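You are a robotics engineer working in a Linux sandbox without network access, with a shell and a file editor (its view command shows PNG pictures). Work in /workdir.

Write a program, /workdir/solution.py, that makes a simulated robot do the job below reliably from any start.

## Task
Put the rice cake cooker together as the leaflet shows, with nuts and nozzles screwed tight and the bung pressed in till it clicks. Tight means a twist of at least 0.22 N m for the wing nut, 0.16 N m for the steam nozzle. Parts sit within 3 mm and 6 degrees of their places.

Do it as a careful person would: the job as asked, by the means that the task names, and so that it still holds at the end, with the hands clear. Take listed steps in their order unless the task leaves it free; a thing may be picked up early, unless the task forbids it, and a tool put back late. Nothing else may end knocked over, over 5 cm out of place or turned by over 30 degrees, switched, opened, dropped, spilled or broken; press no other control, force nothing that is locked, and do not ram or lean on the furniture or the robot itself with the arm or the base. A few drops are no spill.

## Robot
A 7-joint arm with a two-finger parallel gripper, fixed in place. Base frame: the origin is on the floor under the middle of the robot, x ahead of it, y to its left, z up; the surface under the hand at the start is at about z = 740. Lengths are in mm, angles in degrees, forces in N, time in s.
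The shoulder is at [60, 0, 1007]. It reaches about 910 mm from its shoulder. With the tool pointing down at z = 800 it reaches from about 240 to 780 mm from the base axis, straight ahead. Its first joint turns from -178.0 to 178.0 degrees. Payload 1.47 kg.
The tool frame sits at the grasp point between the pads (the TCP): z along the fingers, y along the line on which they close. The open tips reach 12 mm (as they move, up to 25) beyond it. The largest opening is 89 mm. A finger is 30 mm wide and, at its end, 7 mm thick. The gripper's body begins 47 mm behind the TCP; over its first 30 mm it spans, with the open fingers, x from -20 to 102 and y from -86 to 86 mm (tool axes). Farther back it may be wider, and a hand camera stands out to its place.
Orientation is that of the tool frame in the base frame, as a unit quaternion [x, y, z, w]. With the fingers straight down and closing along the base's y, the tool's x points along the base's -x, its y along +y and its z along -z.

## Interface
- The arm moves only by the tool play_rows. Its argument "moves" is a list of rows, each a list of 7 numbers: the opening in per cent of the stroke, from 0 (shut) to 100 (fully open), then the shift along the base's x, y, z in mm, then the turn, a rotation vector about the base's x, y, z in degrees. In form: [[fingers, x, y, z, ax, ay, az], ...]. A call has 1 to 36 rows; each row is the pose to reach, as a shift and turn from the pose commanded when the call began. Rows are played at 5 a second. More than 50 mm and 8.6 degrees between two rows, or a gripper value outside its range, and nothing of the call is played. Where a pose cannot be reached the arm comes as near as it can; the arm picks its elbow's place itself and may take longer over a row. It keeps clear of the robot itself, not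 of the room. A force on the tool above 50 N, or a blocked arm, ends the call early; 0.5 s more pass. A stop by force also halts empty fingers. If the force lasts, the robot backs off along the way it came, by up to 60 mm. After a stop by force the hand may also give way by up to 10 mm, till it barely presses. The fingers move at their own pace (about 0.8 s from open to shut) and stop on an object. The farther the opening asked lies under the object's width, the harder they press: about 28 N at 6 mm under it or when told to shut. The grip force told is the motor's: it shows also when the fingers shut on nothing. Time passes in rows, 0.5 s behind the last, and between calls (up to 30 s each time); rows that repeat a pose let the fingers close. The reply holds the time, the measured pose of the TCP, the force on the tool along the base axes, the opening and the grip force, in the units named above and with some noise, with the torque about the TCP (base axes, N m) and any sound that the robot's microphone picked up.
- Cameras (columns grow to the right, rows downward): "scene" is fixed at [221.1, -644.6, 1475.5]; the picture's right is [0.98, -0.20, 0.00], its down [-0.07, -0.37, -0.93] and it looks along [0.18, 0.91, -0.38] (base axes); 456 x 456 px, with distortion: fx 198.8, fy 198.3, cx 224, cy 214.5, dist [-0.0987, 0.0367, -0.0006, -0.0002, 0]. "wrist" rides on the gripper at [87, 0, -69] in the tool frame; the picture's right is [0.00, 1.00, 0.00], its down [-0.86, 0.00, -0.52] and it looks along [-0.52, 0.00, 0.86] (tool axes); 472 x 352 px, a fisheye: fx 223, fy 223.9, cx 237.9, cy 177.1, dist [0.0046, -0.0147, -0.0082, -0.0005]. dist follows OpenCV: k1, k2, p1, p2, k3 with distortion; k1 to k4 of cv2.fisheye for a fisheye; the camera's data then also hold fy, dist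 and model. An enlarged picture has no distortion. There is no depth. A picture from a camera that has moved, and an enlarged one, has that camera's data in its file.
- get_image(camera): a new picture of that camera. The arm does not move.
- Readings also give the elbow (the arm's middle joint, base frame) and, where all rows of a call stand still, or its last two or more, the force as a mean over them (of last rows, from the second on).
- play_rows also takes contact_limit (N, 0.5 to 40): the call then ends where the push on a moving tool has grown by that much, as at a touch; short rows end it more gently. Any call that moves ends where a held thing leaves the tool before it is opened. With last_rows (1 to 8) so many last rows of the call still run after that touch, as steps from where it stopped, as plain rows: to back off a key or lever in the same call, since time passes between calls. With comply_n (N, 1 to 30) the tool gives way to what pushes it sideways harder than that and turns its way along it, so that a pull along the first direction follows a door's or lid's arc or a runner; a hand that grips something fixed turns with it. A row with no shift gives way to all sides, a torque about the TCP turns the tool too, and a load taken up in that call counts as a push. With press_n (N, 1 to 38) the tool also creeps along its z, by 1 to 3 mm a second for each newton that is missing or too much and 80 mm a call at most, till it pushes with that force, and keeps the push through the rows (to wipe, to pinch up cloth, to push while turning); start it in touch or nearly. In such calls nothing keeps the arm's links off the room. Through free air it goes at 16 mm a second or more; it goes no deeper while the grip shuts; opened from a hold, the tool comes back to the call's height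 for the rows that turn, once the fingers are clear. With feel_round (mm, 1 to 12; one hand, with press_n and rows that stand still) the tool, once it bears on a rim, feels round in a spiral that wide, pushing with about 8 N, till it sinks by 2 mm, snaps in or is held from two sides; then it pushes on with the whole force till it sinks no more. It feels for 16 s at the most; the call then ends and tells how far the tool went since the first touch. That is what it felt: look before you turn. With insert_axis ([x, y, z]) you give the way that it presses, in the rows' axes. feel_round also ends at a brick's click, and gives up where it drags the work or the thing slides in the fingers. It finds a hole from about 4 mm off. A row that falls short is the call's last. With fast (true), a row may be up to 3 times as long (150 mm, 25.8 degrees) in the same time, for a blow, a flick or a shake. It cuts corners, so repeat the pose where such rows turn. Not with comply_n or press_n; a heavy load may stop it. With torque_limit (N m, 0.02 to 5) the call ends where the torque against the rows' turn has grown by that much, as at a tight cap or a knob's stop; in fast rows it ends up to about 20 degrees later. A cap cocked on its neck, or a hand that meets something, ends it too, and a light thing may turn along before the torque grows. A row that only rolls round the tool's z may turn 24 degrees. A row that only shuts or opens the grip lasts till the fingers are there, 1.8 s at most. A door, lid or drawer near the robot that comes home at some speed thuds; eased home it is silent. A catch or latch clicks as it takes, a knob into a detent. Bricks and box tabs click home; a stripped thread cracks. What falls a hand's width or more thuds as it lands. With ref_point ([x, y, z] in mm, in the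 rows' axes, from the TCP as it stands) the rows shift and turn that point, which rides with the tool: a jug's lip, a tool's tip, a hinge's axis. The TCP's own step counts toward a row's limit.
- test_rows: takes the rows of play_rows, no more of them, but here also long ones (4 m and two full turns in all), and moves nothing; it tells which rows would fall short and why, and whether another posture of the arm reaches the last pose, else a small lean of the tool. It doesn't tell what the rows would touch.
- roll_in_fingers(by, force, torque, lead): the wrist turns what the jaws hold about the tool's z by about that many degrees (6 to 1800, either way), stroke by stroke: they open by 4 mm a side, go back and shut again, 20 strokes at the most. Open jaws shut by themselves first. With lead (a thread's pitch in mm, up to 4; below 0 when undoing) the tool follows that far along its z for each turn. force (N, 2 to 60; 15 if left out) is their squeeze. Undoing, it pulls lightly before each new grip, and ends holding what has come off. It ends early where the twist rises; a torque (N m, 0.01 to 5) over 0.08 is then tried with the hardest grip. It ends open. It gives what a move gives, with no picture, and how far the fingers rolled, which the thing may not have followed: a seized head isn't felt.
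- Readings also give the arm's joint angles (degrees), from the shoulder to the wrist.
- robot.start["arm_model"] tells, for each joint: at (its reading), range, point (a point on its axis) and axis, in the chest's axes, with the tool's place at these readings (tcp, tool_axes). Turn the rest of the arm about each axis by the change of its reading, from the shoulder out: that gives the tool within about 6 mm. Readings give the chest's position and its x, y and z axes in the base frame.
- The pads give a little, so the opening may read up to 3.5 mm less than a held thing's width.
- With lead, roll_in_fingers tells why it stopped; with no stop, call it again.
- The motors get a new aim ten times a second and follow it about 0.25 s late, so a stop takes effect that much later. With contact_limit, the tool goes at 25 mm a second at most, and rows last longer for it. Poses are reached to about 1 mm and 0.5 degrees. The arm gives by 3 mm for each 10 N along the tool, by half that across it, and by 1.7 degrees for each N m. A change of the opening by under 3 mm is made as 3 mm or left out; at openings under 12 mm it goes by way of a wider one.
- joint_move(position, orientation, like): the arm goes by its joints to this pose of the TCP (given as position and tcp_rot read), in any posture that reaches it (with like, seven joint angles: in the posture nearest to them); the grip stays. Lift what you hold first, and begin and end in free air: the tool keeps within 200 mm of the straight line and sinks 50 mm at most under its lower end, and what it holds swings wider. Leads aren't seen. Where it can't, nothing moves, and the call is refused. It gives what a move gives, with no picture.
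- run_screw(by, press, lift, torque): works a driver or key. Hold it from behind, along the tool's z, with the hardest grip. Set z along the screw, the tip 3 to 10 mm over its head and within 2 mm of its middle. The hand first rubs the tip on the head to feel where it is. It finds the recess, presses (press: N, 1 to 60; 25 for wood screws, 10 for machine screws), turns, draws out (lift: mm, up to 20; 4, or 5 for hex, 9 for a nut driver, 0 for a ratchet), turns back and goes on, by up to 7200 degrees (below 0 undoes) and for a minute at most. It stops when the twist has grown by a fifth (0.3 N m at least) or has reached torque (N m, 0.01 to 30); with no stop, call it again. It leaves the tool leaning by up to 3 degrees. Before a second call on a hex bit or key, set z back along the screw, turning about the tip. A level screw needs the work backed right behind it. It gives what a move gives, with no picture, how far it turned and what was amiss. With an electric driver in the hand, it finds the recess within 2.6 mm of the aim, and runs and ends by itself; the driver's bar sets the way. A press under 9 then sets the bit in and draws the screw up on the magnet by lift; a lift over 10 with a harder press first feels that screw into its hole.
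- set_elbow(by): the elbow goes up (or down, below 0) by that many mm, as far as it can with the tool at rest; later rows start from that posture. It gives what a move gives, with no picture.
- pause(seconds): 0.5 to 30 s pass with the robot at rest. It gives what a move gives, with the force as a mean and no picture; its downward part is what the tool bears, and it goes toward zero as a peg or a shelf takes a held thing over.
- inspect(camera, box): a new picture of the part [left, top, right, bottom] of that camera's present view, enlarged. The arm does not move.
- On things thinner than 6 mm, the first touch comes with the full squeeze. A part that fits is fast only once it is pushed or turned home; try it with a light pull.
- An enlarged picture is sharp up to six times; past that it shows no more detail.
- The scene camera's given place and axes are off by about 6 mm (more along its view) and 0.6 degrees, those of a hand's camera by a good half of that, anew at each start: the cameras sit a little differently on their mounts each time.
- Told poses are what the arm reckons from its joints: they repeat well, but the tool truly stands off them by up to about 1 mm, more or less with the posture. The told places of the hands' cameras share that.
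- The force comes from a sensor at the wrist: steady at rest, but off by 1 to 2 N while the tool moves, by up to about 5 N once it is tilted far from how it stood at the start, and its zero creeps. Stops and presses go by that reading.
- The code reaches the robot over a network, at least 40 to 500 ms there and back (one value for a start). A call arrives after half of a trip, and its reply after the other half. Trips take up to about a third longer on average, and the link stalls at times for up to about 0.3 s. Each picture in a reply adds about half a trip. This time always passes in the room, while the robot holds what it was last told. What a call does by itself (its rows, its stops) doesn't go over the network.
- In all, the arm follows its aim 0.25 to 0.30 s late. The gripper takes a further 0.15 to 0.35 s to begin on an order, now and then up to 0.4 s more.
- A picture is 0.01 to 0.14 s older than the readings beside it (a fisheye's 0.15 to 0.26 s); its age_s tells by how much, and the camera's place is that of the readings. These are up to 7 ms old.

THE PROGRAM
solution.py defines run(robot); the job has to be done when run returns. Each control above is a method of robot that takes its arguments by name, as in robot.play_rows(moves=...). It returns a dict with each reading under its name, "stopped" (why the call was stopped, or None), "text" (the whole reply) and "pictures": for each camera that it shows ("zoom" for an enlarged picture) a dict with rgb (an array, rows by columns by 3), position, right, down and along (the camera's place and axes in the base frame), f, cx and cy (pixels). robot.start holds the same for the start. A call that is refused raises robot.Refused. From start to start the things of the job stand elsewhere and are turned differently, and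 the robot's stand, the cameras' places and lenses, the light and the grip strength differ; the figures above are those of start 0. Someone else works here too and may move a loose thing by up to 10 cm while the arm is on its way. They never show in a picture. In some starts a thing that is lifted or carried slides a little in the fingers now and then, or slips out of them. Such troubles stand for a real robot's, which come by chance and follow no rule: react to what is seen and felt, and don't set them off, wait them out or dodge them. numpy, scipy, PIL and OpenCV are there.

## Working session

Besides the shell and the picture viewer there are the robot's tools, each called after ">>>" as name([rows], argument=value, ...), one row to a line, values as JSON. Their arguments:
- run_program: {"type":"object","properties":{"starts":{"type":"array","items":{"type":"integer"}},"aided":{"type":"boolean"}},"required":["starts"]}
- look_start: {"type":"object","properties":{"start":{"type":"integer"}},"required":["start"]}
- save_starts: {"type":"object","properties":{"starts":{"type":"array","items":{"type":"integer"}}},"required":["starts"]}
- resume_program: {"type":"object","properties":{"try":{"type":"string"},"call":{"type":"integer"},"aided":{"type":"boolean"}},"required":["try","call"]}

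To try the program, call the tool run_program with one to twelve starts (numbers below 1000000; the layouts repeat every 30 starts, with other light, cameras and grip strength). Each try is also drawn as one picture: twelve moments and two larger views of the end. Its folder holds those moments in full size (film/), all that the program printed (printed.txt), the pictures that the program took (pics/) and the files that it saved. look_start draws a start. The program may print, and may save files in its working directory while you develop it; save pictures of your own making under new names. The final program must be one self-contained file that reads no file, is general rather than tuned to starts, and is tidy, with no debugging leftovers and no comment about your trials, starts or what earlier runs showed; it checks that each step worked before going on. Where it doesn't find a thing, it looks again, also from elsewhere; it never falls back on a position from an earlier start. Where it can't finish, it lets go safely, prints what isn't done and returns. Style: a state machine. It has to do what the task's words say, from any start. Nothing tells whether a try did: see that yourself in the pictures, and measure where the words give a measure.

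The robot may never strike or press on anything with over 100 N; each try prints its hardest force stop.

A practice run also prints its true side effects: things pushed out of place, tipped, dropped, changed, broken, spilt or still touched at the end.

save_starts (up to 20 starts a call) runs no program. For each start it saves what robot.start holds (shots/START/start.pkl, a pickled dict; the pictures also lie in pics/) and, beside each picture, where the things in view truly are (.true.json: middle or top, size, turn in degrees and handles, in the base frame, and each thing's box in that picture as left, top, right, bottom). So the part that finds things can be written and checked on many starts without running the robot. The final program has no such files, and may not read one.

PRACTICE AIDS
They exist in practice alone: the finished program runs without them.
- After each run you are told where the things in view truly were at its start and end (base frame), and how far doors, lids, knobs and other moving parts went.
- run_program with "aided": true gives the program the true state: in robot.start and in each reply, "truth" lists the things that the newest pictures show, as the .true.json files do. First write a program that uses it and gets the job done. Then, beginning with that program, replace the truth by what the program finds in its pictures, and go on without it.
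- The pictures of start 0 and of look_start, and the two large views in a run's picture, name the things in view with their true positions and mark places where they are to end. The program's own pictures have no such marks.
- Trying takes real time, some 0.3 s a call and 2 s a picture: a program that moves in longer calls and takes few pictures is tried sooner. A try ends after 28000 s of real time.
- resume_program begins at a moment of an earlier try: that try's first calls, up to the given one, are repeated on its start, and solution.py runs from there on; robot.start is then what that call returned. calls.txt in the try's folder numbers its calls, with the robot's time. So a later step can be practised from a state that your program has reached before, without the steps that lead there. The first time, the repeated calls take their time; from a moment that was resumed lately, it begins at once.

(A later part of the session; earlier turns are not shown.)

```bash
cd /workdir; head -c 29500 src/e_plan.py
```

```text
# ---------------------------------------------------------------- what is where, and where the arm can go

class Seat:
    """Where a part belongs in the drum's frame, and the part and the plan that brought it once it is there."""

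    def __init__(self, kind, x, y, z):
        self.kind, self.place, self.thing, self.plan = kind, np.array([x, y, z], float), None, None
        self.done, self.tight, self.reseats = False, False, 0


class Scene:
    """The loose parts, the drum with its seats in the leaflet's order, the leaflet and the table."""

    def __init__(self, kinematics):
        self.kinematics = kinematics
        self.loose, self.drum, self.leaflet, self.top, self.margins = [], None, None, None, None
        self.seats = [Seat(PLATE, 0, 0, 5), Seat(RING, 0, 0, 100), Seat(LID, 0, 0, 108),
                      *(Seat(NUT, *at, 112) for at in STUDS), *(Seat(NOZZLE, *at, 131) for at in SPIGOTS),
                      Seat(BUNG, *FILLER, 88), *(Seat(TUBE, *at, 145) for at in SPIGOTS)]

    @property
    def cooker(self):
        return [self.drum] * (self.drum is not None) + [seat.thing for seat in self.seats if seat.thing]

    @property
    def card(self):
        return [self.leaflet] * (self.leaflet is not None)

    def next_seat(self):
        """The first seat that isn't done, or None. Both nuts go on before either is tightened."""
        seats = [seat for seat in self.seats if not seat.done]
        if seats and seats[0].kind is NUT:
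            return min((seat for seat in seats if seat.kind is NUT), key=lambda seat: (seat.thing is not None, seat.tight))
        return seats[0] if seats else None

    def missing(self):
        """How many parts of each kind are not on the cooker."""
        return {kind: sum(seat.kind is kind and not seat.thing for seat in self.seats) for kind in SEARCH_ORDER}

    def in_reach(self, radius):
        return all(300 < flat(place_of(self.seat_pose(seat)) - SHOULDER) < radius for seat in self.seats)

    def inland(self, point):
        """How far the point is from the table's edges."""
        column, row = np.round(TABLE_GRID.cells(point)).astype(int)
        return self.margins[row, column]

    def note_table(self, pictures):
        self.top = table_top(pictures)
        self.margins = cv2.distanceTransform(self.top, cv2.DIST_L2, 5) * TABLE_GRID.cell
        self.leaflet = find_leaflet(pictures) or self.leaflet

    @contextlib.contextmanager
    def without(self, thing):
        loose, self.loose = self.loose, [other for other in self.loose if other is not thing]
        yield
        self.loose = loose

    def move_cooker(self, move):
        for thing in self.cooker:
            thing.pose = move @ thing.pose

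    def seat_pose(self, seat, spin=0.0):
        return self.drum.pose @ shift(seat.place) @ turn(Z, spin)

    def things(self, but=()):
        return [thing for thing in self.cooker + self.loose if thing not in but]

    def backdrop(self, but=()):
        """All that is not bare table in a picture, but for these things."""
        return self.things(but) + [Floor(self.top)] + self.card

    def room(self, but=()):
        return Room(self, self.things(but))


class Room:
    """A fixed set of obstacles against which poses and ways of the arm are tried."""
    COLUMN = (*SHOULDER[:2], 75, 0, 1100, -np.inf)

    def __init__(self, scene, things):
        self.drum, self.leaflet, self.kinematics = scene.drum, scene.leaflet, scene.kinematics
        self.posts = np.vstack([self.COLUMN, *(thing.posts() for thing in things)])

    def distances(self, points, skip=0):
        low, high, posts = points.min(0) - 120, points.max(0) + 120, self.posts[skip:]
        posts = posts[(posts[:, 4] > low[2]) & ((posts[:, :2] + posts[:, 2:3] > low[:2]) &
                                                (posts[:, :2] - posts[:, 2:3] < high[:2])).all(1)]
        x, y, radius, bottom, top, bore = posts.T
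        out, z = np.hypot(points[:, :1] - x, points[:, 1:2] - y), points[:, 2:]
        gaps = np.maximum(np.maximum(out - radius, bore - out), np.maximum(z - top, bottom - 8 - z)).min(axis=1, initial=120)
        return gaps if self.leaflet is None else np.minimum(gaps, self.leaflet.distances(points) - 12)

    def gap(self, tool, opening, load=None):
        """The least distance from the hand, and from points that ride with it, to any obstacle."""
        hand = hand_points(opening)
        points = apply(tool, hand if load is None else np.vstack([hand, load]))
        return min(self.distances(points).min(), apply(tool, hand[hand[:, 2] < -40])[:, 2].min() - TABLE)

    def arm_gap(self, joints):
        """The same for the forearm, which bulges to one side, and the wrist."""
        tool, points, axes = self.kinematics.forward(joints)
        forearm = np.linspace(points[3], points[5], 6)
        centres = np.vstack([forearm, forearm[3:] - 45 * axes[5], apply(tool, [Z * -170, Z * -205, Z * -240])])
        return min(self.distances(centres, skip=1).min(), centres[:, 2].min() - TABLE) - 52

    def gap_along(self, poses, opening, load=None):
        """The least gap on straight lines through the poses; below 0 if one of them is out of reach."""
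        gap = min(self.gap(shift((place_of(b) - place_of(a)) * share) @ a, opening, load)
                  for a, b in zip(poses, poses[1:] + poses[-1:]) for share in (0, 0.5))
        for pose in (poses[0], poses[-1]) if gap > 0 else ():
            joints = self.kinematics.solve_safely(pose)
            gap = -1 if joints is None else min(gap, self.arm_gap(joints))
        return gap

    def route(self, joints, goal, opening, load=None):
        """Joint angles to pass on a free way from these ones to the goal, as low as there is one."""
        start, end = self.kinematics.forward(joints)[0], self.kinematics.solve(goal)
        if end is None:
            raise Trouble("a pose is out of reach")

        def gap(step):
            tool = self.kinematics.forward(step)[0]
            lowest = apply(tool, np.vstack([Z * 25] if load is None else [Z * 25, load]))[:, 2].min()
            return min(self.gap(tool, opening, load), self.arm_gap(step), lowest - TABLE)

        def raised(pose, height):
            outward = heading(azimuth_of(place_of(pose))) * np.sign(400 - flat(place_of(pose) - SHOULDER))
            options = (self.kinematics.solve(shift(Z * height + outward * aside) @ pose) for aside in range(0, 240, 20))
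            return list(itertools.islice((option for option in options if option is not None), 1 if height else 0))

        def legs(a, b):
            """Splits a swing that bulges far from the straight line."""
            ends = [place_of(self.kinematics.forward(step)[0]) for step in (a, (a + b) / 2, b)]
            bulge = ends[1] - (ends[0] + ends[2]) / 2
            straight = np.linalg.norm(bulge) < 150 and ends[1][2] > min(ends[0][2], ends[2][2]) - 25
            return [b] if straight else legs(a, (a + b) / 2) + legs((a + b) / 2, b)

        def least_gap(stops, floor):
            """Steps along the way, never farther than the room that there is, and gives up under floor."""
            least = np.inf
            for a, b in zip(stops, stops[1:]):
                share, length = 0, np.radians(np.abs(b - a)) @ LEVERS + 1
                while share < 1 and least > floor:
                    here = gap(a + (b - a) * share)
                    least, share = min(least, here), share + max(here, 6) / length
            return least

        wanted, best = min(25, gap(joints) - 1, gap(end) - 1), (-np.inf, None)
        sidesteps = [] if load is None else [heading(bearing(place_of(start) - self.drum.middle) + side) * 50 for side in (0, 55, -55)]
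        heights = sorted(itertools.product((0, 40, 90, 160, 240), repeat=2), key=sum)
        for sidestep, (up, down) in itertools.product([0 * Z, *sidesteps], heights):
            aside = [self.kinematics.solve(shift(sidestep) @ start)] * bool(sidestep.any())
            if all(stop is not None for stop in aside):
                stops = [joints, *aside, *raised(shift(sidestep) @ start, up), *raised(goal, down), end]
                best = max(best, (least_gap(stops, best[0]), stops), key=first)
                if best[0] >= wanted:
                    break
        if best[0] < min(wanted, 5):
            raise Trouble("there is no free way for the arm")
        return [joints] + [stop for a, b in zip(best[1], best[1][1:]) for stop in legs(a, b)]


# ---------------------------------------------------------------- grasps

# For an upright part: the width between the pads, the opening on the way in, the height of the fingers' ends.
GRIPS = {PLATE: (19.5, 44, 73), RING: (15.3, 30, 1.5), LID: (21.6, 40, 12), NUT: (3.9, 24, 12.5),
         NOZZLE: (26, 37, 4), BUNG: (25.5, 40, 15), TUBE: (30, 46, 80)}
PLATE_SIDE_GRIP, RING_HIGH_GRIP = (19.5, 29, 61), 4.5
# For a lying part: pairs of points for the pads, as (across, along) its axis. The first pair lies straight across.
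HOLDS = {NUT: [((-19.7, 15.7), (19.7, 15.7)), ((-8.5, 0), (17, 22.5)), ((8.5, 0), (-17, 22.5))],
         NOZZLE: [((-13, 7), (13, 7)), ((0, -1), (0, 40))], BUNG: [((-13, 19.5), (13, 19.5)), ((0, 0), (0, 30))],
         TUBE: [((-15, 90), (15, 90)), ((-15.5, 55), (15.5, 55))]}
# For standing it up from a tilt: the tool's leans, each with how far beyond that hold the fingers' lowest point goes.
STAND_UP = {NUT: {90: [(0, 4.5)], 119: [(-26, 6), (-12, 9)]}, NOZZLE: {101: [(-18, 19), (-10, 19)]},
            BUNG: {64: [(0, 4.5)], 90: [(-18, 10.5)]}, TUBE: {90: [(-18, 14)]}}
LEANS = (0, 12, -12, 24, -24, 36, 44)


class Grasp:
    """A way to hold a part: the tool's pose in the part's frame, the widths, and how the hand comes in."""

    def __init__(self, thing, tool, width, opening, cost=0.0):
        self.kind, self.on_part = thing.kind, inverse(thing.pose) @ tool
        self.width, self.opening, self.cost, self.slanted, self.straight = width, opening, cost, False, thing.askew
        self.widths = max(width - 4, width / 2), width + 2.5

    @property
    def load(self):
        return apply(inverse(self.on_part), self.kind.points)

    @property
    def ends(self):
        """How high the fingers' ends are over the part's foot."""
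        return apply(self.on_part, hand_points(self.width))[:, 2].min()

    def follow(self, thing, seen):
        """Goes along with the part's shift and turn on the table, but not with its roll."""
        move = shift(seen.middle - thing.middle) @ turn_about(thing.middle, Z, seen.yaw - thing.yaw)
        self.on_part = inverse(seen.pose) @ move @ thing.pose @ self.on_part

    def way_in(self, tool):
        """The hover, a pose with the fingers just over the part, and the tool's pose itself."""
        if self.straight:
            return [tool @ shift(Z * -back) for back in (90, 45, 0)]
        ends = apply(tool, hand_points(self.opening))[:, 2].min()
        near = shift(Z * (apply(tool, self.load)[:, 2].max() + 8 - ends)) @ tool
        return [near @ shift(Z * -55) if self.slanted else shift(Z * 55) @ near, near, tool]


def pinch(point, camera_side, lean, width, inset=None):
    """The tool's pose with its fingers' ends down to point. A lean over 0 raises the camera.

    The plumb line through point crosses the ends inset mm from their lower corner.
    """
    inset = 15 - 10 * min(1, abs(lean) / 20) if inset is None else inset
    pad = np.array([-np.sign(lean) * (15 - inset), 0, finger_reach(width)])
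    return tool_pose(point + Z * inset * abs(np.sin(np.radians(lean))), camera_side, lean, camera_side) @ shift(-pad)


def upright_grasps(thing, leans):
    """Grasps from over a part's top, with leans that count from the part's own axis."""
    kind, outward = thing.kind, azimuth_of(thing.middle)
    level = Thing(kind, shift(place_of(thing.pose)) @ turn(Z, thing.yaw), thing.askew)
    sides = thing.yaw + np.array([90, 270]) if kind is NUT else outward + np.arange(0, 360, 15)
    for side, lean, wall in itertools.product(sides, leans, (-90, 90) if kind is RING else (0,)):
        width, opening, height = PLATE_SIDE_GRIP if lean > 50 else GRIPS[kind]
        point = place_of(thing.pose) + Z * height + (heading(side + wall) * 77.5 if wall else 0)
        grasp = Grasp(level, pinch(point, side, lean, width), width, opening, abs(lean) / 2 + (lean < 0) * 3)
        grasp.cost += abs(wrap(side - outward)) / 60 + abs(wrap(side - thing.yaw, 180)) / 15 * (kind is LID)
        grasp.cost += angle_between((thing.pose @ grasp.on_part)[:3, 2], -Z) / 2 * thing.askew
        yield grasp


def lying_holds(thing, pairs):
    """For each pair of points on a lying part: the spot under their middle, the bearing across them, and their distance."""
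    poses = [thing.pose] + [thing.pose @ turn_about(TUBE.middle, Y, 180)] * (thing.kind is TUBE)
    for pose, pair in itertools.product(poses, np.array(pairs)):
        (across, along), (run, rise) = pair.mean(0), np.subtract(*pair[::-1])
        if thing.tilt < 170:
            tops = [bearing(pose[:3, 2])]
        else:
            tops = thing.yaw + np.arange(0, 360, thing.kind.period or 45) if not rise else []
        for top in tops:
            spot = apply(pose, Z * along) * (1, 1, 0) + heading(top - 90) * across + Z * (TABLE + 0.5)
            yield spot, top + bearing((run, rise)), float(np.hypot(run, rise))


def stand_up_grasps(thing):
    """Grasps from over the upper end of a lying part, after which a lean of the tool stands it up."""
    ways = STAND_UP[thing.kind][min(STAND_UP[thing.kind], key=lambda tilt: abs(tilt - thing.tilt))]
    for spot, side, width in lying_holds(thing, HOLDS[thing.kind][:1]):
        for rank, (lean, beyond) in enumerate(ways):
            yield Grasp(thing, pinch(spot + heading(side) * beyond, side, lean, width, 0), width, width + 12, 4 * rank)


def shifting_grasps(thing):
    """Grasps that only serve to carry a part to another place on the table; skew jaws turn it as they shut."""
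    if not thing.lying:
        yield from upright_grasps(thing, LEANS + (60, 72) * (thing.kind is PLATE))
        return
    for rank, (spot, side, width) in enumerate(lying_holds(thing, HOLDS[thing.kind])):
        for flip, lean, skew in itertools.product((0, 180), LEANS, (0, 18, -18, 36, -36)):
            awkward = bool(rank) != bool(thing.rolled and lean)
            grasp = Grasp(thing, pinch(spot, side + flip + skew, lean, width), width, round(width + 12 + abs(skew) / 2),
                          abs(lean) / 8 + 5 * awkward + 10 * bool(skew) + abs(skew) / 4)
            grasp.widths = 12, grasp.opening - 3
            yield grasp


def clearing(scene, thing):
    """The shift that frees a part that is askew, by the way on which it digs least into other things."""
    room, points, options = scene.room([thing]), apply(thing.pose, thing.kind.points), []
    away = heading(bearing(thing.middle - scene.drum.middle))
    for rank, way in enumerate((thing.pose[:3, 2], Z, unit(away + Z), unit(away + 0.1 * Z))):
        dug = 0
        for length in range(10, 170, 10):
            gap = room.distances(points + way * length).min()
            dug += min(gap, 0)
            if gap > 15 and length >= 30:
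                break
        options.append((dug - 2 * rank, way * length))
    return max(options, key=first)[1]


def feasible(scene, thing, grasps):
    """Those of the grasps that can be made, the best first."""
    room, found = scene.room([thing]), []
    needed = min(3, room.distances(apply(thing.pose, thing.kind.points)).min() - 1)
    freed = shift(clearing(scene, thing)) if thing.askew else None
    for grasp in sorted(grasps, key=lambda grasp: grasp.cost):
        if len(found) > 5 and grasp.cost - 8 > found[5].cost:
            break
        tool = thing.pose @ grasp.on_part
        for grasp.slanted in (True, False) if tool[2, 2] > -0.99 else (False,):
            way = grasp.way_in(tool)
            gap = room.gap_along(way, grasp.opening)
            if gap > 2 and thing.askew:
                leaves = room.gap_along([tool, freed @ tool], round(grasp.width)) > 2
            else:
                leaves = gap > 3 and min(room.distances(apply(pose, grasp.load)).min() for pose in way) > needed
            if leaves and apply(tool, hand_points(grasp.opening))[:, 2].min() > TABLE - 1:
                grasp.cost -= min(gap, 24) / 3
                found.append(grasp)
                break
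    return sorted(found, key=lambda grasp: grasp.cost)


# ---------------------------------------------------------------- plans

class Plan:
    """A thing to move and where it goes: to its seat with a spin, or by a goal of the tool to a rest on the table."""

    def __init__(self, thing, grasp, spin=None, goal=None, rest=None):
        self.thing, self.grasp, self.spin, self.goal, self.rest = thing, grasp, spin, goal, rest


# How high over its seat a part's foot is clear of what it goes on.
ENTRY = {PLATE: 114, RING: 19, LID: 11, NUT: 7, NOZZLE: 7, BUNG: 11, TUBE: 26}
STAND_OFF = 15  # How far from the cooker's rim the fingers come down to push it.


def seat_way(scene, seat, grasp, spin):
    """The hover over a seat, a pose just short of entering, and the tool's pose with the part seated."""
    tool = scene.seat_pose(seat, spin) @ grasp.on_part
    hovers = [shift(Z * (ENTRY[seat.kind] + height)) @ tool for height in (45, 30, 18, 8)]
    reachable = [pose for pose in hovers if scene.kinematics.solve_safely(pose) is not None]
    return [(reachable + hovers)[0], shift(Z * (ENTRY[seat.kind] + 4)) @ tool, tool]


def seat_spin(scene, seat, thing, grasp):
    """How to turn the part on its seat so that the hand has room to work, or None."""
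    room = scene.room([thing, *(other for other in scene.cooker if other.kind not in (NUT, BUNG, TUBE))])
    outward = azimuth_of(place_of(scene.seat_pose(seat))) - scene.drum.yaw
    camera_side = bearing(grasp.on_part[:3, 0])
    if seat.kind is LID:
        sides = [camera_side, camera_side + 180]
    elif seat.kind in (NUT, NOZZLE):
        sides = [outward + 90]
    else:
        sides = outward + np.arange(0, 360, 30) if seat.kind in (PLATE, RING) else [0, 180]
    for side in sorted(sides, key=lambda side: abs(wrap(side - outward))):
        way = seat_way(scene, seat, grasp, side - camera_side)
        if seat.kind is RING and min(flat(apply(inverse(scene.drum.pose), place_of(way[2]))[:2] - at) for at in STUDS) < 55:
            continue
        if room.gap_along(way, grasp.opening) > 3 and min(room.distances(apply(pose, grasp.load)).min() for pose in way[:2]) > 0:
            return side - camera_side
    return None


def ready(scene, thing):
    """Whether the part could be taken for its next step from where it rests."""
    return bool(feasible(scene, thing, stand_up_grasps(thing) if thing.lying else upright_grasps(thing, (0,))))


def free_spots(scene, thing, room):
    """Places on bare table for the thing: roomy, near it, and where it would stay in reach if it fell, first."""
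    size, found = np.linalg.norm(thing.kind.points[:, :2], axis=1).max(), []
    for azimuth, radius in itertools.product(range(-87, 88, 3), range(380, 690, 25)):
        spot = polar(azimuth, radius, TABLE)
        gap = room.distances(spot[None])[0] - size if scene.inland(spot) > size + 60 else 0
        if gap > (45 if size < 30 else 8):
            way = np.linspace(thing.middle, spot, 8)[1:]
            setting_out = thing.middle + heading(bearing(spot - thing.middle)) * 80
            safety = min(scene.inland(spot), 800 - radius, 200) + 2 * min(scene.inland(setting_out), 110)
            safety += min(*(flat(point - scene.drum.middle) for point in way), 180)
            found.append((min(gap, 90) + safety / 2 - flat(spot - thing.middle) / 8, spot))
    return [spot for _, spot in sorted(found, key=first, reverse=True)]


def set_down(scene, thing, grasp, stand_up=False, away_from=None):
    """A plan that sets the thing down on free table, ready for its next step, or None."""
    room, held = scene.room([thing]), thing.pose @ grasp.on_part if thing.lying else grasp.on_part
    middle = apply(inverse(grasp.on_part), thing.kind.middle)
    for spot in free_spots(scene, thing, room):
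        if flat(spot - thing.middle) < 60 and not stand_up or away_from is not None and flat(spot - away_from.middle) < 200:
            continue
        outward = azimuth_of(spot)
        if stand_up:
            tools = [tool_pose(spot, outward, 72 if thing.kind is TUBE else 62, outward)]
        else:
            tools = [turn(Z, outward + side - bearing(held[:3, 0])) @ held for side in (0, 50, -50, 100, -100, 150, -150)]
        for tool in tools:
            lowest = apply(tool, np.vstack([grasp.load, hand_points(grasp.width)]))[:, 2].min()
            tool = shift((spot - apply(tool, middle)) * (1, 1, 0) + Z * (TABLE - lowest)) @ tool
            if room.gap_along([shift(Z * 80) @ tool, tool], grasp.opening + 4) < (6 if stand_up else 12):
                continue
            rest = tool @ inverse(grasp.on_part)
            rest = thing.kind.resting(place_of(rest), bearing(rest[:3, 1]) - 90) if stand_up else rest
            with scene.without(thing):
                if ready(scene, Thing(thing.kind, rest)):
                    return Plan(thing, grasp, goal=tool, rest=rest)
    return None


def transfers(scene, things, away_from=None):
    """Plans that stand one of the things up, and then plans that shift one."""
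    for stand_up, thing in itertools.product((True, False), things):
        if thing.lying or not stand_up:
            for grasp in feasible(scene, thing, stand_up_grasps(thing) if stand_up else shifting_grasps(thing))[:3]:
                plan = set_down(scene, thing, grasp, stand_up, away_from)
                if plan:
                    yield plan


def takeable(scene, thing):
    return bool(feasible(scene, thing, shifting_grasps(thing)))


def shove(scene, way):
    """A plan that pushes the cooker by this shift, with the fingers' edges against its rim, or None."""
    drum, behind = scene.drum, bearing(-way)
    tall = scene.room([thing for thing in scene.cooker if thing.kind.big])
    for lean, side in itertools.product((0, -12, 12, -24, 24), (1, -1)):
        corner = place_of(drum.pose) + heading(behind) * 85 + Z * 95
        tool = tool_pose(corner, behind + 90 - 90 * side, lean, behind) @ shift([15 * side, 0, -finger_reach(30)])
        start = shift(-STAND_OFF * unit(way)) @ tool
        if min(scene.room().gap_along([shift(Z * 50) @ start, start], 30), tall.gap(tool, 30),
               scene.room(scene.cooker).gap_along([tool, shift(way) @ tool, shift(way + Z * 40) @ tool], 30)) > 4:
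            return Plan(drum, Grasp(drum, tool, 30, 30), goal=shift(way) @ tool)
    return None


def shoves(scene, stuck=None):
    """Plans that push the cooker, the shortest first, so that its seats are in reach and a stuck part can be taken."""
    room, points = scene.room(scene.cooker), np.vstack([points for thing in scene.cooker[:3] for points in thing.solids()])
    points = np.vstack([points, *(circle(place_of(scene.drum.pose) + Z * z, 72, 36) for z in (10, 25, 50))])
    needed = min(8, room.distances(points).min() - 2)
    for length, angle in itertools.product((35, 45, 70, 95), range(0, 360, 15)):
        way = heading(azimuth_of(scene.drum.middle) + 180 + wrap(angle)) * length
        if scene.inland(scene.drum.middle + way) > 100 and min(room.distances(points + way * share).min() for share in (0.3, 0.6, 1)) > needed:
            plan = shove(scene, way)
            scene.move_cooker(shift(way))
            helps = plan and scene.in_reach(697) and (stuck is None or takeable(scene, stuck))
            scene.move_cooker(shift(-way))
            if helps:
                yield plan


def plans(scene, seat):
    """All ways on toward filling the seat, the most direct first; the later ones make room."""
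    if seat.kind is NUT and not scene.in_reach(704):
        yield from shoves(scene)
        near = [thing for thing in scene.loose if flat(thing.middle - scene.drum.middle) < 200]
        yield from transfers(scene, sorted(near, key=lambda thing: flat(thing.middle - SHOULDER)), scene.drum)
        return
    things = [thing for thing in scene.loose if thing.kind is seat.kind]
    leans = (0,) if seat.kind in (NUT, NOZZLE, BUNG) else LEANS if seat.kind is LID else LEANS[:5]
    for lean, thing in itertools.product(leans, things):
        for grasp in [] if thing.lying else feasible(scene, thing, upright_grasps(thing, [lean]))[:4]:
            spin = seat_spin(scene, seat, thing, grasp)
            if spin is not None:
                yield Plan(thing, grasp, spin)
    yield from transfers(scene, things)
    pairs = [(thing, other) for thing in things for other in scene.loose
             if other is not thing and not other.kind.big and flat(other.middle - thing.middle) < 170]
    pairs.sort(key=lambda pair: flat(pair[1].middle - pair[0].middle))
    for thing, other in pairs:
        with scene.without(other):
            frees = takeable(scene, thing)
        if frees:
            yield from transfers(scene, [other], thing)
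    for thing in things:
        if flat(thing.middle - scene.drum.middle) < 240:
            yield from shoves(scene, thing)
    for thing, other in pairs:
        yield from transfers(scene, [other], thing)


def view_pose(scene, target, side, lean=0, distance=230, slant=0):
    """A pose from which the camera looks at the target from that side of the outward way, or None. A slant lowers it."""
    room, outward = scene.room(), azimuth_of(target)
    for farther, more in sorted(itertools.product((0, 40, 80, 120), (0, 10, 20, 30, -10)), key=lambda pair: pair[0] + 3 * abs(pair[1])):
        pose = tool_pose(target, outward + side, lean + more, outward) @ turn(Y, -slant)
        pose = pose @ shift(-CAMERA_PLACE - (distance + farther) * CAMERA_AXIS)
        if room.gap_along([pose], 40) > 30:
            return pose
    return None
```

```bash
cd /workdir; tail -c +29400 src/e_plan.py; head -c 22000 src/f_job.py
```

```text
# ---------------------------------------------------------------- the job

# The heights over its seat between which a part's foot may first meet what it goes on.
TOUCH = {PLATE: (-7, 9), RING: (-3, 2.2), LID: (-4, 4), NUT: (3, 14), NOZZLE: (1, 13), BUNG: (5, 17), TUBE: (-6, 5)}
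# The parts that are only laid on, and by how much shift and turn they may seem to be off their seats.
LAID_ON = {PLATE: (3, 3), RING: (1.6, 2), LID: (2.2, 2), TUBE: (3.5, 4)}
NUT_TWIST, NOZZLE_TWIST = 0.33, 0.25
PITCH = {NUT: 1.25, NOZZLE: 1.5}
LOW_CARRY = 32
# Views of the cooker: the camera's side, the tool's lean and the distance.
CHECK_VIEWS = [(60, 0, 230), (-60, 0, 230)]
ROUND_VIEWS = [(0, 31, 230), (-80, 0, 230), (80, 0, 230), (150, 0, 280)]
CALIBRATION_VIEWS = [(80, 25, 230), (0, 0, 160), (-80, 25, 230), (-150, 20, 230)]
MOST_TROUBLES, MOST_PLANS = 8, 40


class Job:
    """The state machine. Each state is a method that returns the next one, or None at the end."""

    def __init__(self, robot):
        self.arm = Arm(robot)
        self.scene = Scene(self.arm.kinematics)
        self.seat = self.plan = self.held = self.cocked = self.fallen = None
        self.pictures, self.doubtful, self.way_out = [], [], []
        self.calibrated, self.surveys, self.sweeps = False, 0, 0
        self.troubles = self.plans = self.passed_over = self.tries = 0

    def run(self, state):
        while state:
            try:
                state = state()
            except (Trouble, self.arm.robot.Refused) as trouble:
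                print(f"Trouble in {state.__name__}: {trouble}")
                self.troubles += 1
                state = self.after_trouble(state)

    def after_trouble(self, state):
        """The state that follows a trouble. One in the mending itself leads on to a simpler way of mending."""
        if state in (self.recover, self.put_aside, self.lower):
            return self.lower if self.arm.held_width else self.clear_hand
        return self.survey if state == self.clear_hand else self.recover

    # ---- helpers

    def travel(self, goal):
        """Goes round all obstacles to the goal, gently if something is held."""
        load, self.way_out = self.plan.grasp.load if self.held else None, []
        stops = self.scene.room([self.held]).route(self.arm.joints, goal, round(self.arm.opening), load)
        if self.held:
            return self.arm.follow(stops)
        for start, end in zip(stops, stops[1:]):
            self.arm.swing(start, end)

    def roomy(self, pose):
        """Whether the hand and what it holds are well clear of all things at that pose."""
        return self.scene.room([self.held]).gap(pose, round(self.arm.opening), self.plan.grasp.load) > 25

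    def rise(self, height):
        """Lifts the hand straight up, as far as the reach allows."""
        for share in (1, 0.6, 0.35, 0.2):
            goal = shift(Z * height * share) @ self.arm.aim
            if self.arm.kinematics.solve_safely(goal, self.arm.joints) is not None:
                return self.arm.move(goal)

    def back_out(self):
        """Leaves a tight place along the way that led in."""
        for pose in self.way_out:
            if pose[2, 3] > self.arm.pose[2, 3] + 2:
                self.arm.move(pose, pace=18)

    def view_cooker(self, views):
        drum, pictures = self.scene.drum, []
        tall = any(thing.kind is TUBE for thing in self.scene.cooker)
        for side, lean, distance in views:
            pose = view_pose(self.scene, apply(drum.pose, Z * (185 if tall else 105)), side, lean, 280 if tall else distance)
            if pose is not None:
                self.travel(pose)
                pictures.append(self.arm.picture(np.vstack([circle(apply(drum.pose, Z * 105), 135, 16),
                                                            *(thing.solids()[0] for thing in self.scene.cooker)])))
        if not pictures:
            raise Trouble("there is no view of the cooker")
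        return pictures

    def fit_cooker(self, pictures, reaches=(6, 4, 2.5, 1.5, 1)):
        """Corrects the cooker's pose and returns the share of its edges that were found."""
        others = [thing for thing in self.scene.loose if thing is not self.held]
        if self.held and self.held.kind is not RING:
            others.append(self.in_hand())
        return fit_edges(pictures, self.scene.cooker, others, ON_TABLE, reaches, self.scene.drum.pose.copy(),
                         calibrate=not self.calibrated)[0]

    def fit_turned_cooker(self, pictures):
        """Fits the cooker from several clockwise turns round the present seat, as tightening may drag it along."""
        scene, fits = self.scene, []
        pivot, before = place_of(scene.seat_pose(self.seat)), scene.drum.pose
        for angle in range(0, -25, -4) if self.seat.kind in PITCH else [0]:
            scene.move_cooker(turn_about(pivot, Z, angle) @ before @ inverse(scene.drum.pose))
            fits.append((self.fit_cooker(pictures), scene.drum.pose))
        share, pose = max(fits, key=first)
        scene.move_cooker(pose @ inverse(scene.drum.pose))
        return share

    def sweep(self):
        """Pictures of the whole table, from other places each time."""
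        radius, pictures = (480, 420, 530)[self.surveys % 3], []
        azimuths = np.linspace(-WIDEST_AZIMUTH, WIDEST_AZIMUTH, 7 + self.surveys % 2)
        nearest = np.argmin(np.abs(azimuths - azimuth_of(place_of(self.arm.pose))))
        self.surveys += 1
        self.arm.open(STROKE)
        for half in (azimuths[nearest:], azimuths[:nearest][::-1]):
            for azimuth in half:
                self.travel(tool_pose(polar(azimuth, radius, 1126), azimuth, 31, azimuth))
                pictures.append(self.arm.picture())
                if pictures[-1].tones["wood"].mean() < 0.2:
                    break
        return pictures

    def sweep_round_cooker(self):
        """Pictures of the table that the cooker hides from farther off."""
        middle, pictures = self.scene.drum.middle, []
        for side in range(-120, 181, 60):
            point = middle * (1, 1, 0) + Z * TABLE + heading(azimuth_of(middle) + side) * 150
            pose = view_pose(self.scene, point, 0, 31, 330)
            if pose is not None:
                self.travel(pose)
                pictures.append(self.arm.picture(circle(point, 170, 16)))
        return pictures

    def big_part_missing(self):
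        found = [thing.kind for thing in self.scene.loose]
        return any(kind.big and count > found.count(kind) for kind, count in self.scene.missing().items())

    def close_look(self, thing, reach):
        """The part as it is seen from here, or None if it is not about there."""
        size = thing.kind.radius + reach + 6
        picture = self.arm.picture(np.vstack([circle(thing.middle + Z * z, size, 12) for z in (-10, 10)]))
        share, seen = recognise([picture], thing, reach, self.scene.backdrop([thing]))
        return seen if share > (0.55 if thing.kind.radius < 50 else 0.3) else None

    def refind(self, thing, grasp):
        """Corrects a part's pose from close by, and returns whether the grasp still suits it."""
        seen = self.close_look(thing, 16)
        if not seen:
            raise Trouble(f"the {thing.kind.name} is not where it was")
        same = flat(seen.middle - thing.middle) < 7 and abs(wrap(seen.yaw - thing.yaw)) < 12 and abs(seen.tilt - thing.tilt) < 10
        grasp.follow(thing, seen)
        thing.pose = seen.pose
        return same and self.scene.room([thing]).gap_along(grasp.way_in(thing.pose @ grasp.on_part), grasp.opening) > 0.5

    def in_hand(self):
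        return Thing(self.plan.grasp.kind, self.arm.pose @ inverse(self.plan.grasp.on_part))

    def look_in_hand(self):
        """Corrects the grasp for what a big part has slid in the fingers."""
        points = np.vstack(self.in_hand().solids())
        picture = self.arm.picture(np.vstack([points + Z * 6, points - Z * 26]))
        share, seen = fit_held(picture, self.in_hand(), [thing for thing in self.scene.cooker if thing.kind is TUBE])
        if share > 0.5:
            self.plan.grasp.on_part = inverse(seen.pose) @ self.arm.pose
        elif self.troubles < 2:
            raise Trouble(f"the {seen.kind.name} is not in the fingers as it should be")

    def foot_height(self):
        """How far the held part's foot is over its seat."""
        return self.in_hand().pose[2, 3] - self.scene.seat_pose(self.seat)[2, 3]

    def has_entered(self, thing):
        """Whether the part is on the seat that it was meant for, if not all the way down."""
        if self.plan is None or self.plan.spin is None or not thing.kind is self.plan.thing.kind is self.seat.kind:
            return False
        seated = Thing(thing.kind, self.scene.seat_pose(self.seat, self.plan.spin))
        offset, turned = thing.middle - seated.middle, abs(wrap(thing.yaw - seated.yaw, 180)) * (thing.kind is LID)
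        return flat(offset) < 6 and offset[2] < TOUCH[thing.kind][1] + 5 and max(thing.tilt, turned) < 6

    def mount(self):
        """Notes that the held part is now on the cooker."""
        self.seat.thing, self.seat.plan, self.held, self.way_out = self.held, self.plan, None, []
        self.scene.loose.remove(self.seat.thing)
        self.note_pose()

    def unmount(self):
        self.scene.loose.append(self.seat.thing)
        self.seat.thing, self.seat.done = None, False

    def tick_off(self):
        self.seat.done, self.troubles, self.plans = True, 0, 0

    def note_pose(self):
        """Notes how the part in the fingers is turned on its seat, and how high a nut still stands."""
        spin = self.plan.spin if self.seat.kind is LID else self.in_hand().yaw - self.scene.drum.yaw
        lift = max(0, self.foot_height()) * (self.seat.kind is NUT)
        self.seat.thing.pose = shift(Z * lift) @ self.scene.seat_pose(self.seat, spin)

    def reach_down(self, near, tool, grasp):
        """Feels its way down round a part. For a grip right over the table, the table itself is felt for."""
        open_gap, shut_gap = (apply(tool, hand_points(width))[:, 2].min() - TABLE for width in (grasp.opening, grasp.width))
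        deeper = open_gap * (shut_gap < 1)
        self.arm.move(near)
        if self.arm.feel(shift(Z * -(deeper + 2 * bool(deeper))) @ tool, force=3):
            if self.arm.pose[2, 3] > tool[2, 3] - deeper + 3:
                raise Trouble("the fingers met something on the way down")
            self.arm.move(shift(Z * (open_gap - shut_gap + 0.3)) @ self.arm.aim)

    def take(self, near, tool, grasp):
        self.reach_down(near, tool, grasp)
        self.arm.shut(*grasp.widths)

    def let_go(self):
        self.arm.open(self.plan.grasp.opening)
        self.rise(60)

    def put_down(self, goal):
        """Sets the held part on the table at that pose of the tool and lifts the open hand."""
        low, high = shift(Z * LOW_CARRY) @ goal, shift(Z * 80) @ goal
        self.travel(low if self.roomy(low) else high)
        self.way_out = [high]
        self.arm.move(shift(Z * 22) @ goal)
        self.arm.held_width = None
        if not self.arm.feel(shift(Z * -12) @ goal, force=3):
            raise Trouble("the table was not felt")
        self.arm.open(self.plan.grasp.opening + 4)
        self.held.pose, self.held = self.plan.rest, None
        self.back_out()

    # ---- states: finding things

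    def survey(self):
        """Looks over the whole table."""
        if self.troubles > MOST_TROUBLES:
            return self.give_up
        self.pictures, self.sweeps = self.sweep(), 1
        self.scene.note_table(self.pictures)
        self.scene.loose = [thing for thing in self.scene.loose if not (self.fallen and thing.kind is self.fallen.kind)]
        return self.look_round if self.fallen else self.find_cooker

    def look_round(self):
        """Looks from all sides, and from well above it, at the place where a big part fell."""
        scene, kind, pictures = self.scene, self.fallen.kind, []
        point = self.fallen.middle * (1, 1, 0) + Z * (TABLE + 70)
        self.arm.open(STROKE)
        for side, lean, slant in ((0, 25, 0), (50, 0, 10), (100, 0, 15), (150, 0, 10), (-150, 0, 10), (-100, 0, 15), (-50, 0, 10)):
            pose = view_pose(scene, point, side, lean, 380, slant)
            if pose is not None:
                self.travel(pose)
                pictures.append(self.arm.picture(np.vstack([circle(point + Z * z, 200, 16) for z in (-70, 70)])))
        share, seen = find_fallen(pictures, kind, point, scene.cooker, [Floor(scene.top), *scene.card]) if pictures else (0, None)
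        self.fallen = None
        if share > 0.45 and self.has_entered(seen):
            self.seat.thing, self.seat.plan = Thing(kind, scene.seat_pose(self.seat, self.plan.spin)), self.plan
        elif share > 0.45 and not (alike(seen.pose, kind.resting(seen.middle, seen.yaw), 3, 3) and flat(seen.middle - scene.drum.middle) > 230):
            self.fallen = seen
            scene.loose.append(seen)
        return self.find_cooker

    def find_cooker(self):
        """Finds the cooker by its topmost disc, then fits it in close views, at first with the camera's mount."""
        scene, pictures = self.scene, self.pictures
        discs = [thing for thing in scene.cooker if thing.kind in (RING, LID)]
        kind, foot = (discs[-1].kind, discs[-1].pose[2, 3]) if discs else (DRUM, TABLE)
        score, point = find_disc(pictures, kind, foot, [], scene.top)
        if not self.calibrated:
            if score < 0.5:
                raise Trouble("the drum is not in view")
            scene.drum = Thing(DRUM, DRUM.resting(point))
        elif score > 0.6 and flat(point - scene.drum.middle) > 10 and not self.fallen:
            scene.move_cooker(shift(point - place_of(scene.drum.pose)))
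        self.arm.open(20)
        close = self.view_cooker(ROUND_VIEWS if self.calibrated else ROUND_VIEWS + CALIBRATION_VIEWS)
        for reaches in ((14, 9, 6), (6, 4, 2.5, 1.5, 1)):
            if not self.fallen:
                match_yaw(close, scene.cooker)
            share = self.fit_cooker(close + best_views(pictures, scene.drum.middle + Z * 40, [], 3), reaches)
        if share < 0.35 and not self.fallen:
            if not self.calibrated:
                self.arm.lens.mount = np.zeros(6)
            raise Trouble("the cooker's edges are not where they should be")
        self.calibrated = True
        return self.take_stock

    def take_stock(self):
        """Finds the loose parts in the pictures of the table."""
        scene, fallen = self.scene, [self.fallen] * bool(self.fallen)
        scene.note_table(self.pictures)
        counts = {**scene.missing(), **{thing.kind: 0 for thing in fallen}}
        found, self.doubtful = find_loose(self.pictures, counts, scene.cooker + scene.card + fallen, scene.top)
        scene.loose = fallen + found
        return self.look_closer

    def look_closer(self):
        """Looks from close by at the candidates that the survey left in doubt."""
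        scene = self.scene
        while self.doubtful:
            guess = self.doubtful.pop(0)
            count = scene.missing()[guess.kind]
            if not guess.kind.big and self.big_part_missing():
                break
            poses = (view_pose(scene, guess.middle, side, 10, 130 + 2 * guess.kind.radius) for side in (0, 70, -70, 140, -140))
            for pose in itertools.islice((pose for pose in poses if pose is not None), 2):
                if is_new(guess, scene.loose, count):
                    self.travel(pose)
                    seen = self.close_look(guess, 25)
                    if seen and is_new(seen, scene.loose, count):
                        scene.loose.append(seen)
                        break
        if len(scene.loose) < sum(scene.missing().values()) and self.sweeps < 2:
            self.pictures += self.sweep() + self.sweep_round_cooker()
            self.sweeps += 1
            return self.take_stock
        return self.choose

    def check(self):
        """Looks at the cooker as it now stands, and at the part that was laid on it last."""
        scene, thing = self.scene, self.seat.thing
        self.arm.open(20)
        pictures = self.view_cooker(CHECK_VIEWS)
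        if self.fit_turned_cooker(pictures) < 0.35:
            raise Trouble("the cooker's edges are not where they should be")
        if thing and thing.kind in LAID_ON and not self.seat.done:
            share, seen = fit_seated(pictures, thing, scene.things([thing, scene.drum]))
            if share < 0.4:
                self.unmount()
                self.fallen = thing if thing.kind.big else None
                raise Trouble(f"the {thing.kind.name} is not on its seat")
            if not alike(seen.pose, thing.pose, *LAID_ON[thing.kind]) and self.seat.reseats < 3:
                self.cocked = seen.pose
                return self.reseat
            self.tick_off()
        return self.choose

    def choose(self):
        """Takes the first seat that isn't done, and the next move toward it."""
        scene = self.scene
        self.seat = scene.next_seat()
        self.plans += 1
        if self.seat is None:
            return self.finish
        if self.plans > MOST_PLANS:
            return self.give_up
        if self.seat.thing:
            return self.check if self.seat.kind in LAID_ON else self.regrip
        if not any(thing.kind is self.seat.kind for thing in scene.loose):
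            if self.seat.kind.big and self.troubles % 2:
                self.fallen = Thing(self.seat.kind, scene.drum.pose)
            raise Trouble(f"no {self.seat.kind.name} was found")
        options = list(itertools.islice(plans(scene, self.seat), 1 + self.passed_over))
        if not options:
            raise Trouble(f"there is no way to take the {self.seat.kind.name}")
        self.plan = options[-1]
        return self.push_cooker if self.plan.thing is scene.drum else self.pick

    # ---- states: moving parts

    def pick(self):
        """Comes in over the part, looks at it twice on the way, grips it and lifts it."""
        thing, grasp = self.plan.thing, self.plan.grasp
        self.arm.open(grasp.opening)
        self.travel(grasp.way_in(thing.pose @ grasp.on_part)[0])
        self.way_out = [self.arm.aim]
        if thing.askew:
            return self.free_part
        if not self.refind(thing, grasp):
            return self.choose
        self.arm.move(grasp.way_in(thing.pose @ grasp.on_part)[1])
        if not self.refind(thing, grasp):
            self.back_out()
            return self.choose
        hover, near, tool = grasp.way_in(thing.pose @ grasp.on_part)
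        self.way_out = [near, hover]
        self.take(near, tool, grasp)
        self.held, self.passed_over, low = thing, 0, shift(Z * LOW_CARRY) @ tool
        if self.roomy(low):
            self.way_out = [low]
        self.back_out()
        return self.transfer if self.plan.goal is not None else self.carry

    def free_part(self):
        """Grips a part that is askew and draws it clear of what it lies on."""
        thing, grasp = self.plan.thing, self.plan.grasp
        _, near, tool = grasp.way_in(thing.pose @ grasp.on_part)
        self.take(near, tool, grasp)
        if self.arm.feel(shift(clearing(self.scene, thing)) @ self.arm.aim, force=12, pace=5):
            self.arm.move(tool)
            raise Trouble(f"the {thing.kind.name} is caught")
        self.held, self.fallen, self.way_out, self.passed_over, thing.askew = thing, None, [], 0, False
        return self.transfer if self.plan.goal is not None else self.carry

    def transfer(self):
        self.put_down(self.plan.goal)
        return self.choose

    def carry(self):
        """Brings the part over its seat, and looks where the cooker is if the part leaves it in view."""
        scene, self.tries = self.scene, 0
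        self.travel(seat_way(scene, self.seat, self.plan.grasp, self.plan.spin)[0])
        self.way_out = [self.arm.aim]
        if self.held.kind not in (PLATE, LID):
            picture = self.arm.picture(circle(apply(scene.drum.pose, Z * 110), 125, 16))
            if self.fit_cooker([picture], (4, 2.5, 1.5, 1)) < 0.25:
                raise Trouble("the cooker is not where it was")
        return self.insert

    def insert(self):
        """Lowers the part until it is felt; each further try is a little to one side."""
        kind, grasp = self.seat.kind, self.plan.grasp
        low, high = TOUCH[kind]
        if kind is RING and grasp.ends < RING_HIGH_GRIP - 1:  # These fingers meet the drum's collar first.
            high += 4
        step = 1 if kind in (RING, LID) else 2
        offsets = [0 * Z, 0 * Z, *circle(0 * Z, step, 5), *circle(0 * Z, 2 * step, 7)]
        if self.tries == len(offsets):
            if kind is LID:  # The ring under it gets another look.
                self.scene.seats[1].done, self.scene.seats[1].reseats = False, 0
            raise Trouble(f"the {kind.name} does not go onto its seat")
        if kind in LAID_ON:
            self.look_in_hand()
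        _, near, tool = (shift(offsets[self.tries]) @ pose for pose in seat_way(self.scene, self.seat, grasp, self.plan.spin))
        self.tries += 1
        self.arm.move(shift(Z * max(4, self.arm.aim[2, 3] - near[2, 3])) @ near)
        touched = self.arm.feel(shift(Z * 4) @ near, force=4, pace=5) or self.arm.feel(shift(Z * low) @ tool, force=3, pace=2)
        if touched and self.foot_height() < high:
            return {NUT: self.start_thread, NOZZLE: self.start_thread, BUNG: self.press}.get(kind, self.release)
        self.arm.move(shift(Z * 4) @ near)
        return self.insert

    def release(self):
        self.mount()
        self.let_go()
        return self.check

    def reseat(self):
        """Lifts a part that sits askew off its seat, to put it on again."""
        self.plan = self.seat.plan
        thing, grasp = self.seat.thing, self.plan.grasp
        self.seat.resea
```

```bash
cd /workdir; tail -c +21900 src/f_job.py
```

```text
plan = self.seat.plan
        thing, grasp = self.seat.thing, self.plan.grasp
        self.seat.reseats += 1
        if thing.kind is RING:
            grasp.on_part[2, 3] += RING_HIGH_GRIP - grasp.ends
        tool = self.cocked @ grasp.on_part
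        self.arm.open(grasp.opening)
        self.travel(tool @ shift(Z * -60))
        self.way_out = [tool @ shift(Z * -(ENTRY[thing.kind] + 10))]
        self.take(tool @ shift(Z * -35), tool, grasp)
        self.unmount()
        self.held, self.tries = thing, 0
        self.back_out()
        return self.insert

    def push_cooker(self):
        """Pushes the cooker over the table by its rim."""
        arm, tool = self.arm, self.scene.drum.pose @ self.plan.grasp.on_part
        back = shift(STAND_OFF * unit(place_of(tool) - place_of(self.plan.goal)))
        arm.open(self.plan.grasp.opening)
        self.travel(shift(Z * 50) @ back @ tool)
        if arm.feel(back @ tool):
            raise Trouble("the fingers met something on the way down")
        arm.feel(self.plan.goal, force=12)
        self.scene.move_cooker(arm.aim @ inverse(tool))
        arm.move(back @ arm.aim)
        self.rise(60)
        return self.survey

    # ---- states: fastening

    def start_thread(self):
        """Gives the first half turn, and tries by a light pull whether the thread has taken."""
        arm = self.arm
        arm.screw(place_of(arm.aim @ inverse(self.plan.grasp.on_part)), 180, PITCH[self.seat.kind], torque_limit=0.1, press_n=4)
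        turned_on = arm.aim
        if arm.comes_along():
            arm.screw(place_of(arm.aim), -170, 0)
            return self.insert
        self.mount()
        arm.move(turned_on)
        return self.run_nut if self.seat.kind is NUT else self.roll_nozzle

    def regrip(self):
        """Takes hold of a part that is on the cooker but not yet fast."""
        thing = self.seat.thing
        outward = azimuth_of(thing.middle)
        grasp = min(upright_grasps(thing, [0]), key=lambda grasp: abs(wrap(
            bearing((thing.pose @ grasp.on_part)[:3, 0]) - (outward + 60 if thing.kind is NUT else self.scene.drum.yaw),
            360 if thing.kind is NUT else 180)) + grasp.cost)
        self.plan = Plan(thing, grasp)
        tool = thing.pose @ grasp.on_part
        self.arm.open(CLEAR_OF_WINGS if thing.kind is NUT else grasp.opening)
        self.travel(shift(Z * 20) @ tool)
        self.reach_down(shift(Z * 20) @ tool, tool, grasp)
        if thing.kind is NUT:
            self.arm.grip_wings()
            return self.tighten_nut if self.seat.tight else self.run_nut
        self.arm.shut(*grasp.widths)
        return self.roll_nozzle if thing.kind is NOZZLE else self.press

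    def run_nut(self):
        """Runs the nut down by half turns. The first nut stays slack, so that it cannot lever the lid up."""
        nuts = [seat for seat in self.scene.seats if seat.kind is NUT]
        alone = not all(seat.thing for seat in nuts)
        for _ in range(9 if alone else 16):
            if self.arm.joints[6] > -20:
                self.arm.wind_back()
            seated = self.arm.screw(place_of(self.arm.aim), 180, PITCH[NUT], torque_limit=0.1)
            self.note_pose()
            if seated:
                break
        else:
            if not alone:
                raise Trouble("the wing nut turns and turns")
        if not alone:
            return self.tighten_nut
        self.let_go()
        return self.check

    def tighten_nut(self):
        """Turns on in small steps. Tightening one nut can ease the other, so the first one gets a second round."""
        twists = []
        while len(twists) < 120:
            if self.arm.joints[6] > 160:
                self.arm.wind_back()
            self.arm.screw(place_of(self.arm.aim), 3, PITCH[NUT])
            twists.append(self.arm.twist)
            if twists[-1] > NUT_TWIST or len(twists) > 3 and min(twists[-4:]) > 0.26:
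                break
        else:
            raise Trouble("the wing nut does not get tight")
        self.note_pose()
        self.let_go()
        if any(seat.tight for seat in self.scene.seats if seat is not self.seat):
            self.tick_off()
        self.seat.tight = True
        return self.check

    def roll_nozzle(self):
        arm = self.arm
        arm.held_width = None
        arm.read(arm.robot.roll_in_fingers(by=400, force=60, torque=NOZZLE_TWIST, lead=PITCH[NOZZLE]))
        for _ in range(2):
            stopped = arm.read(arm.robot.roll_in_fingers(by=1440, force=60, torque=NOZZLE_TWIST, lead=PITCH[NOZZLE]))
            if stopped and "torque asked" in stopped:
                break
        else:
            raise Trouble("the steam nozzle does not get tight")
        self.let_go()
        self.tick_off()
        return self.check

    def press(self):
        """Presses the bung into the filler as hard as the grip can bear."""
        arm = self.arm
        for force in (8, 14, 18, 21):
            arm.play([arm.row()] * 8, press_n=force, comply_n=2)
            if arm.reply.get("heard"):
                break
        arm.play([arm.row()] * 8, press_n=2)
        if self.held:
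            self.mount()
        arm.open(self.plan.grasp.opening)
        self.rise(35)
        return self.push_home

    def push_home(self):
        """Feels with the shut fingers how high the bung stands, and pushes on its top until it is home."""
        arm, top = self.arm, self.seat.thing.pose[2, 3] + 2 * BUNG.middle[2]
        home = shift(Z * (top + finger_reach(0) - arm.aim[2, 3])) @ arm.aim
        self.way_out = [shift(Z * 40) @ home]
        arm.open(0)
        for _ in range(4):
            if not arm.feel(shift(Z * -4) @ home, force=3, pace=2):
                self.unmount()
                raise Trouble("the bung is not in the filler")
            if arm.pose[2, 3] < home[2, 3] + 2.8:
                self.back_out()
                self.tick_off()
                return self.check
            arm.push_straight(33)
            arm.move(shift(Z * 14) @ home)
        raise Trouble("the bung did not click")

    # ---- states: ending and mending

    def recover(self):
        """Finds out what the hand holds after a trouble: a loose part, one that is fast on its seat, or nothing."""
        self.passed_over = self.troubles // 2
        if self.held and self.arm.held_width:
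            if self.held.kind in LAID_ON or not self.has_entered(self.in_hand()) or self.arm.comes_along():
                return self.put_aside
            self.mount()
        return self.clear_hand

    def put_aside(self):
        """Takes the held part back to the table."""
        self.back_out()
        thing, grasp = self.held, self.plan.grasp
        self.plan = set_down(self.scene, thing, grasp) or Plan(thing, grasp, goal=thing.pose @ grasp.on_part, rest=thing.pose)
        self.put_down(self.plan.goal)
        return self.survey

    def lower(self):
        """Lowers a part that cannot be carried on until it rests on something."""
        self.way_out, self.arm.held_width = [self.arm.aim], None
        self.arm.feel(shift(Z * (TABLE - self.arm.aim[2, 3])) @ self.arm.aim, pace=5)
        return self.clear_hand

    def clear_hand(self):
        """Opens the fingers and lifts them."""
        if self.held and self.held.kind.big:
            self.fallen = self.in_hand()
        self.held = None
        self.arm.open(max(self.arm.opening + 8, self.plan.grasp.opening if self.plan else 0))
        if self.way_out:
            self.back_out()
        else:
            self.rise(70)
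        return self.survey

    def give_up(self):
        print("Not done:", ", ".join(seat.kind.name for seat in self.scene.seats if not seat.done))

    def finish(self):
        print("The cooker is together.")


def run(robot):
    job = Job(robot)
    job.run(job.survey)
```

```bash
cd /workdir; cp -r src tmp/src_056pre; cat tmp/ed.py; awk 'length>124{print FILENAME":"FNR": "length}' src/*.py | wc -l; awk 'length>130{print FILENAME":"FNR": "length": "$0}' src/*.py; python3 -m pyflakes solution.py 2>&1 | head
```

```text
def sub(f,a,b,n=1):
    f='/workdir/src/'+f+'.py'; s=open(f).read(); assert s.count(a)>=1,(f,a); open(f,'w').write(s.replace(a,b) if n==0 else s.replace(a,b,n))
def between(f,a,b,new):
    f='/workdir/src/'+f+'.py'; s=open(f).read(); i=s.index(a); j=s.index(b,i) if b else len(s); open(f,'w').write(s[:i]+new+s[j:])
26
src/b_parts.py:46: 132:     def __init__(self, name, marks, solids, rims=(), soles=(), outlined=slice(None), toned=slice(None), rests=(), period=0, bore=0):
src/b_parts.py:184: 131:     linkage = np.array([(x, *point) for a, b in zip(linkage, linkage[1:]) for point in np.linspace(a, b, 4) for x in (-15, 0, 15)])
src/c_vision.py:272: 146:     slides += [(0, 0, -2, 0, pitch, 0) for pitch in (-6, 6, -13, 13, -21, 21)] + [(0, 0, 0, 0, 0, yaw) for yaw in (-10, -5, 5, 10) if kind is LID]
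src/c_vision.py:568: 144:                 at_edge = kind is NUT and not all(top[row, column] for column, row in TABLE_GRID.cells(circle(thing.middle, 20, 8)).astype(int))
src/e_plan.py:152: 135:         sidesteps = [] if load is None else [heading(bearing(place_of(start) - self.drum.middle) + side) * 50 for side in (0, 55, -55)]
src/e_plan.py:433: 143:         if scene.inland(scene.drum.middle + way) > 100 and min(room.distances(points + way * share).min() for share in (0.3, 0.6, 1)) > needed:
src/e_plan.py:475: 136:     for farther, more in sorted(itertools.product((0, 40, 80, 120), (0, 10, 20, 30, -10)), key=lambda pair: pair[0] + 3 * abs(pair[1])):
src/f_job.py:243: 131:         for side, lean, slant in ((0, 25, 0), (50, 0, 10), (100, 0, 15), (150, 0, 10), (-150, 0, 10), (-100, 0, 15), (-50, 0, 10)):
src/f_job.py:252: 144:         elif share > 0.45 and not (alike(seen.pose, kind.resting(seen.middle, seen.yaw), 3, 3) and flat(seen.middle - scene.drum.middle) > 230):
python3.13: No module named pyflakes
```

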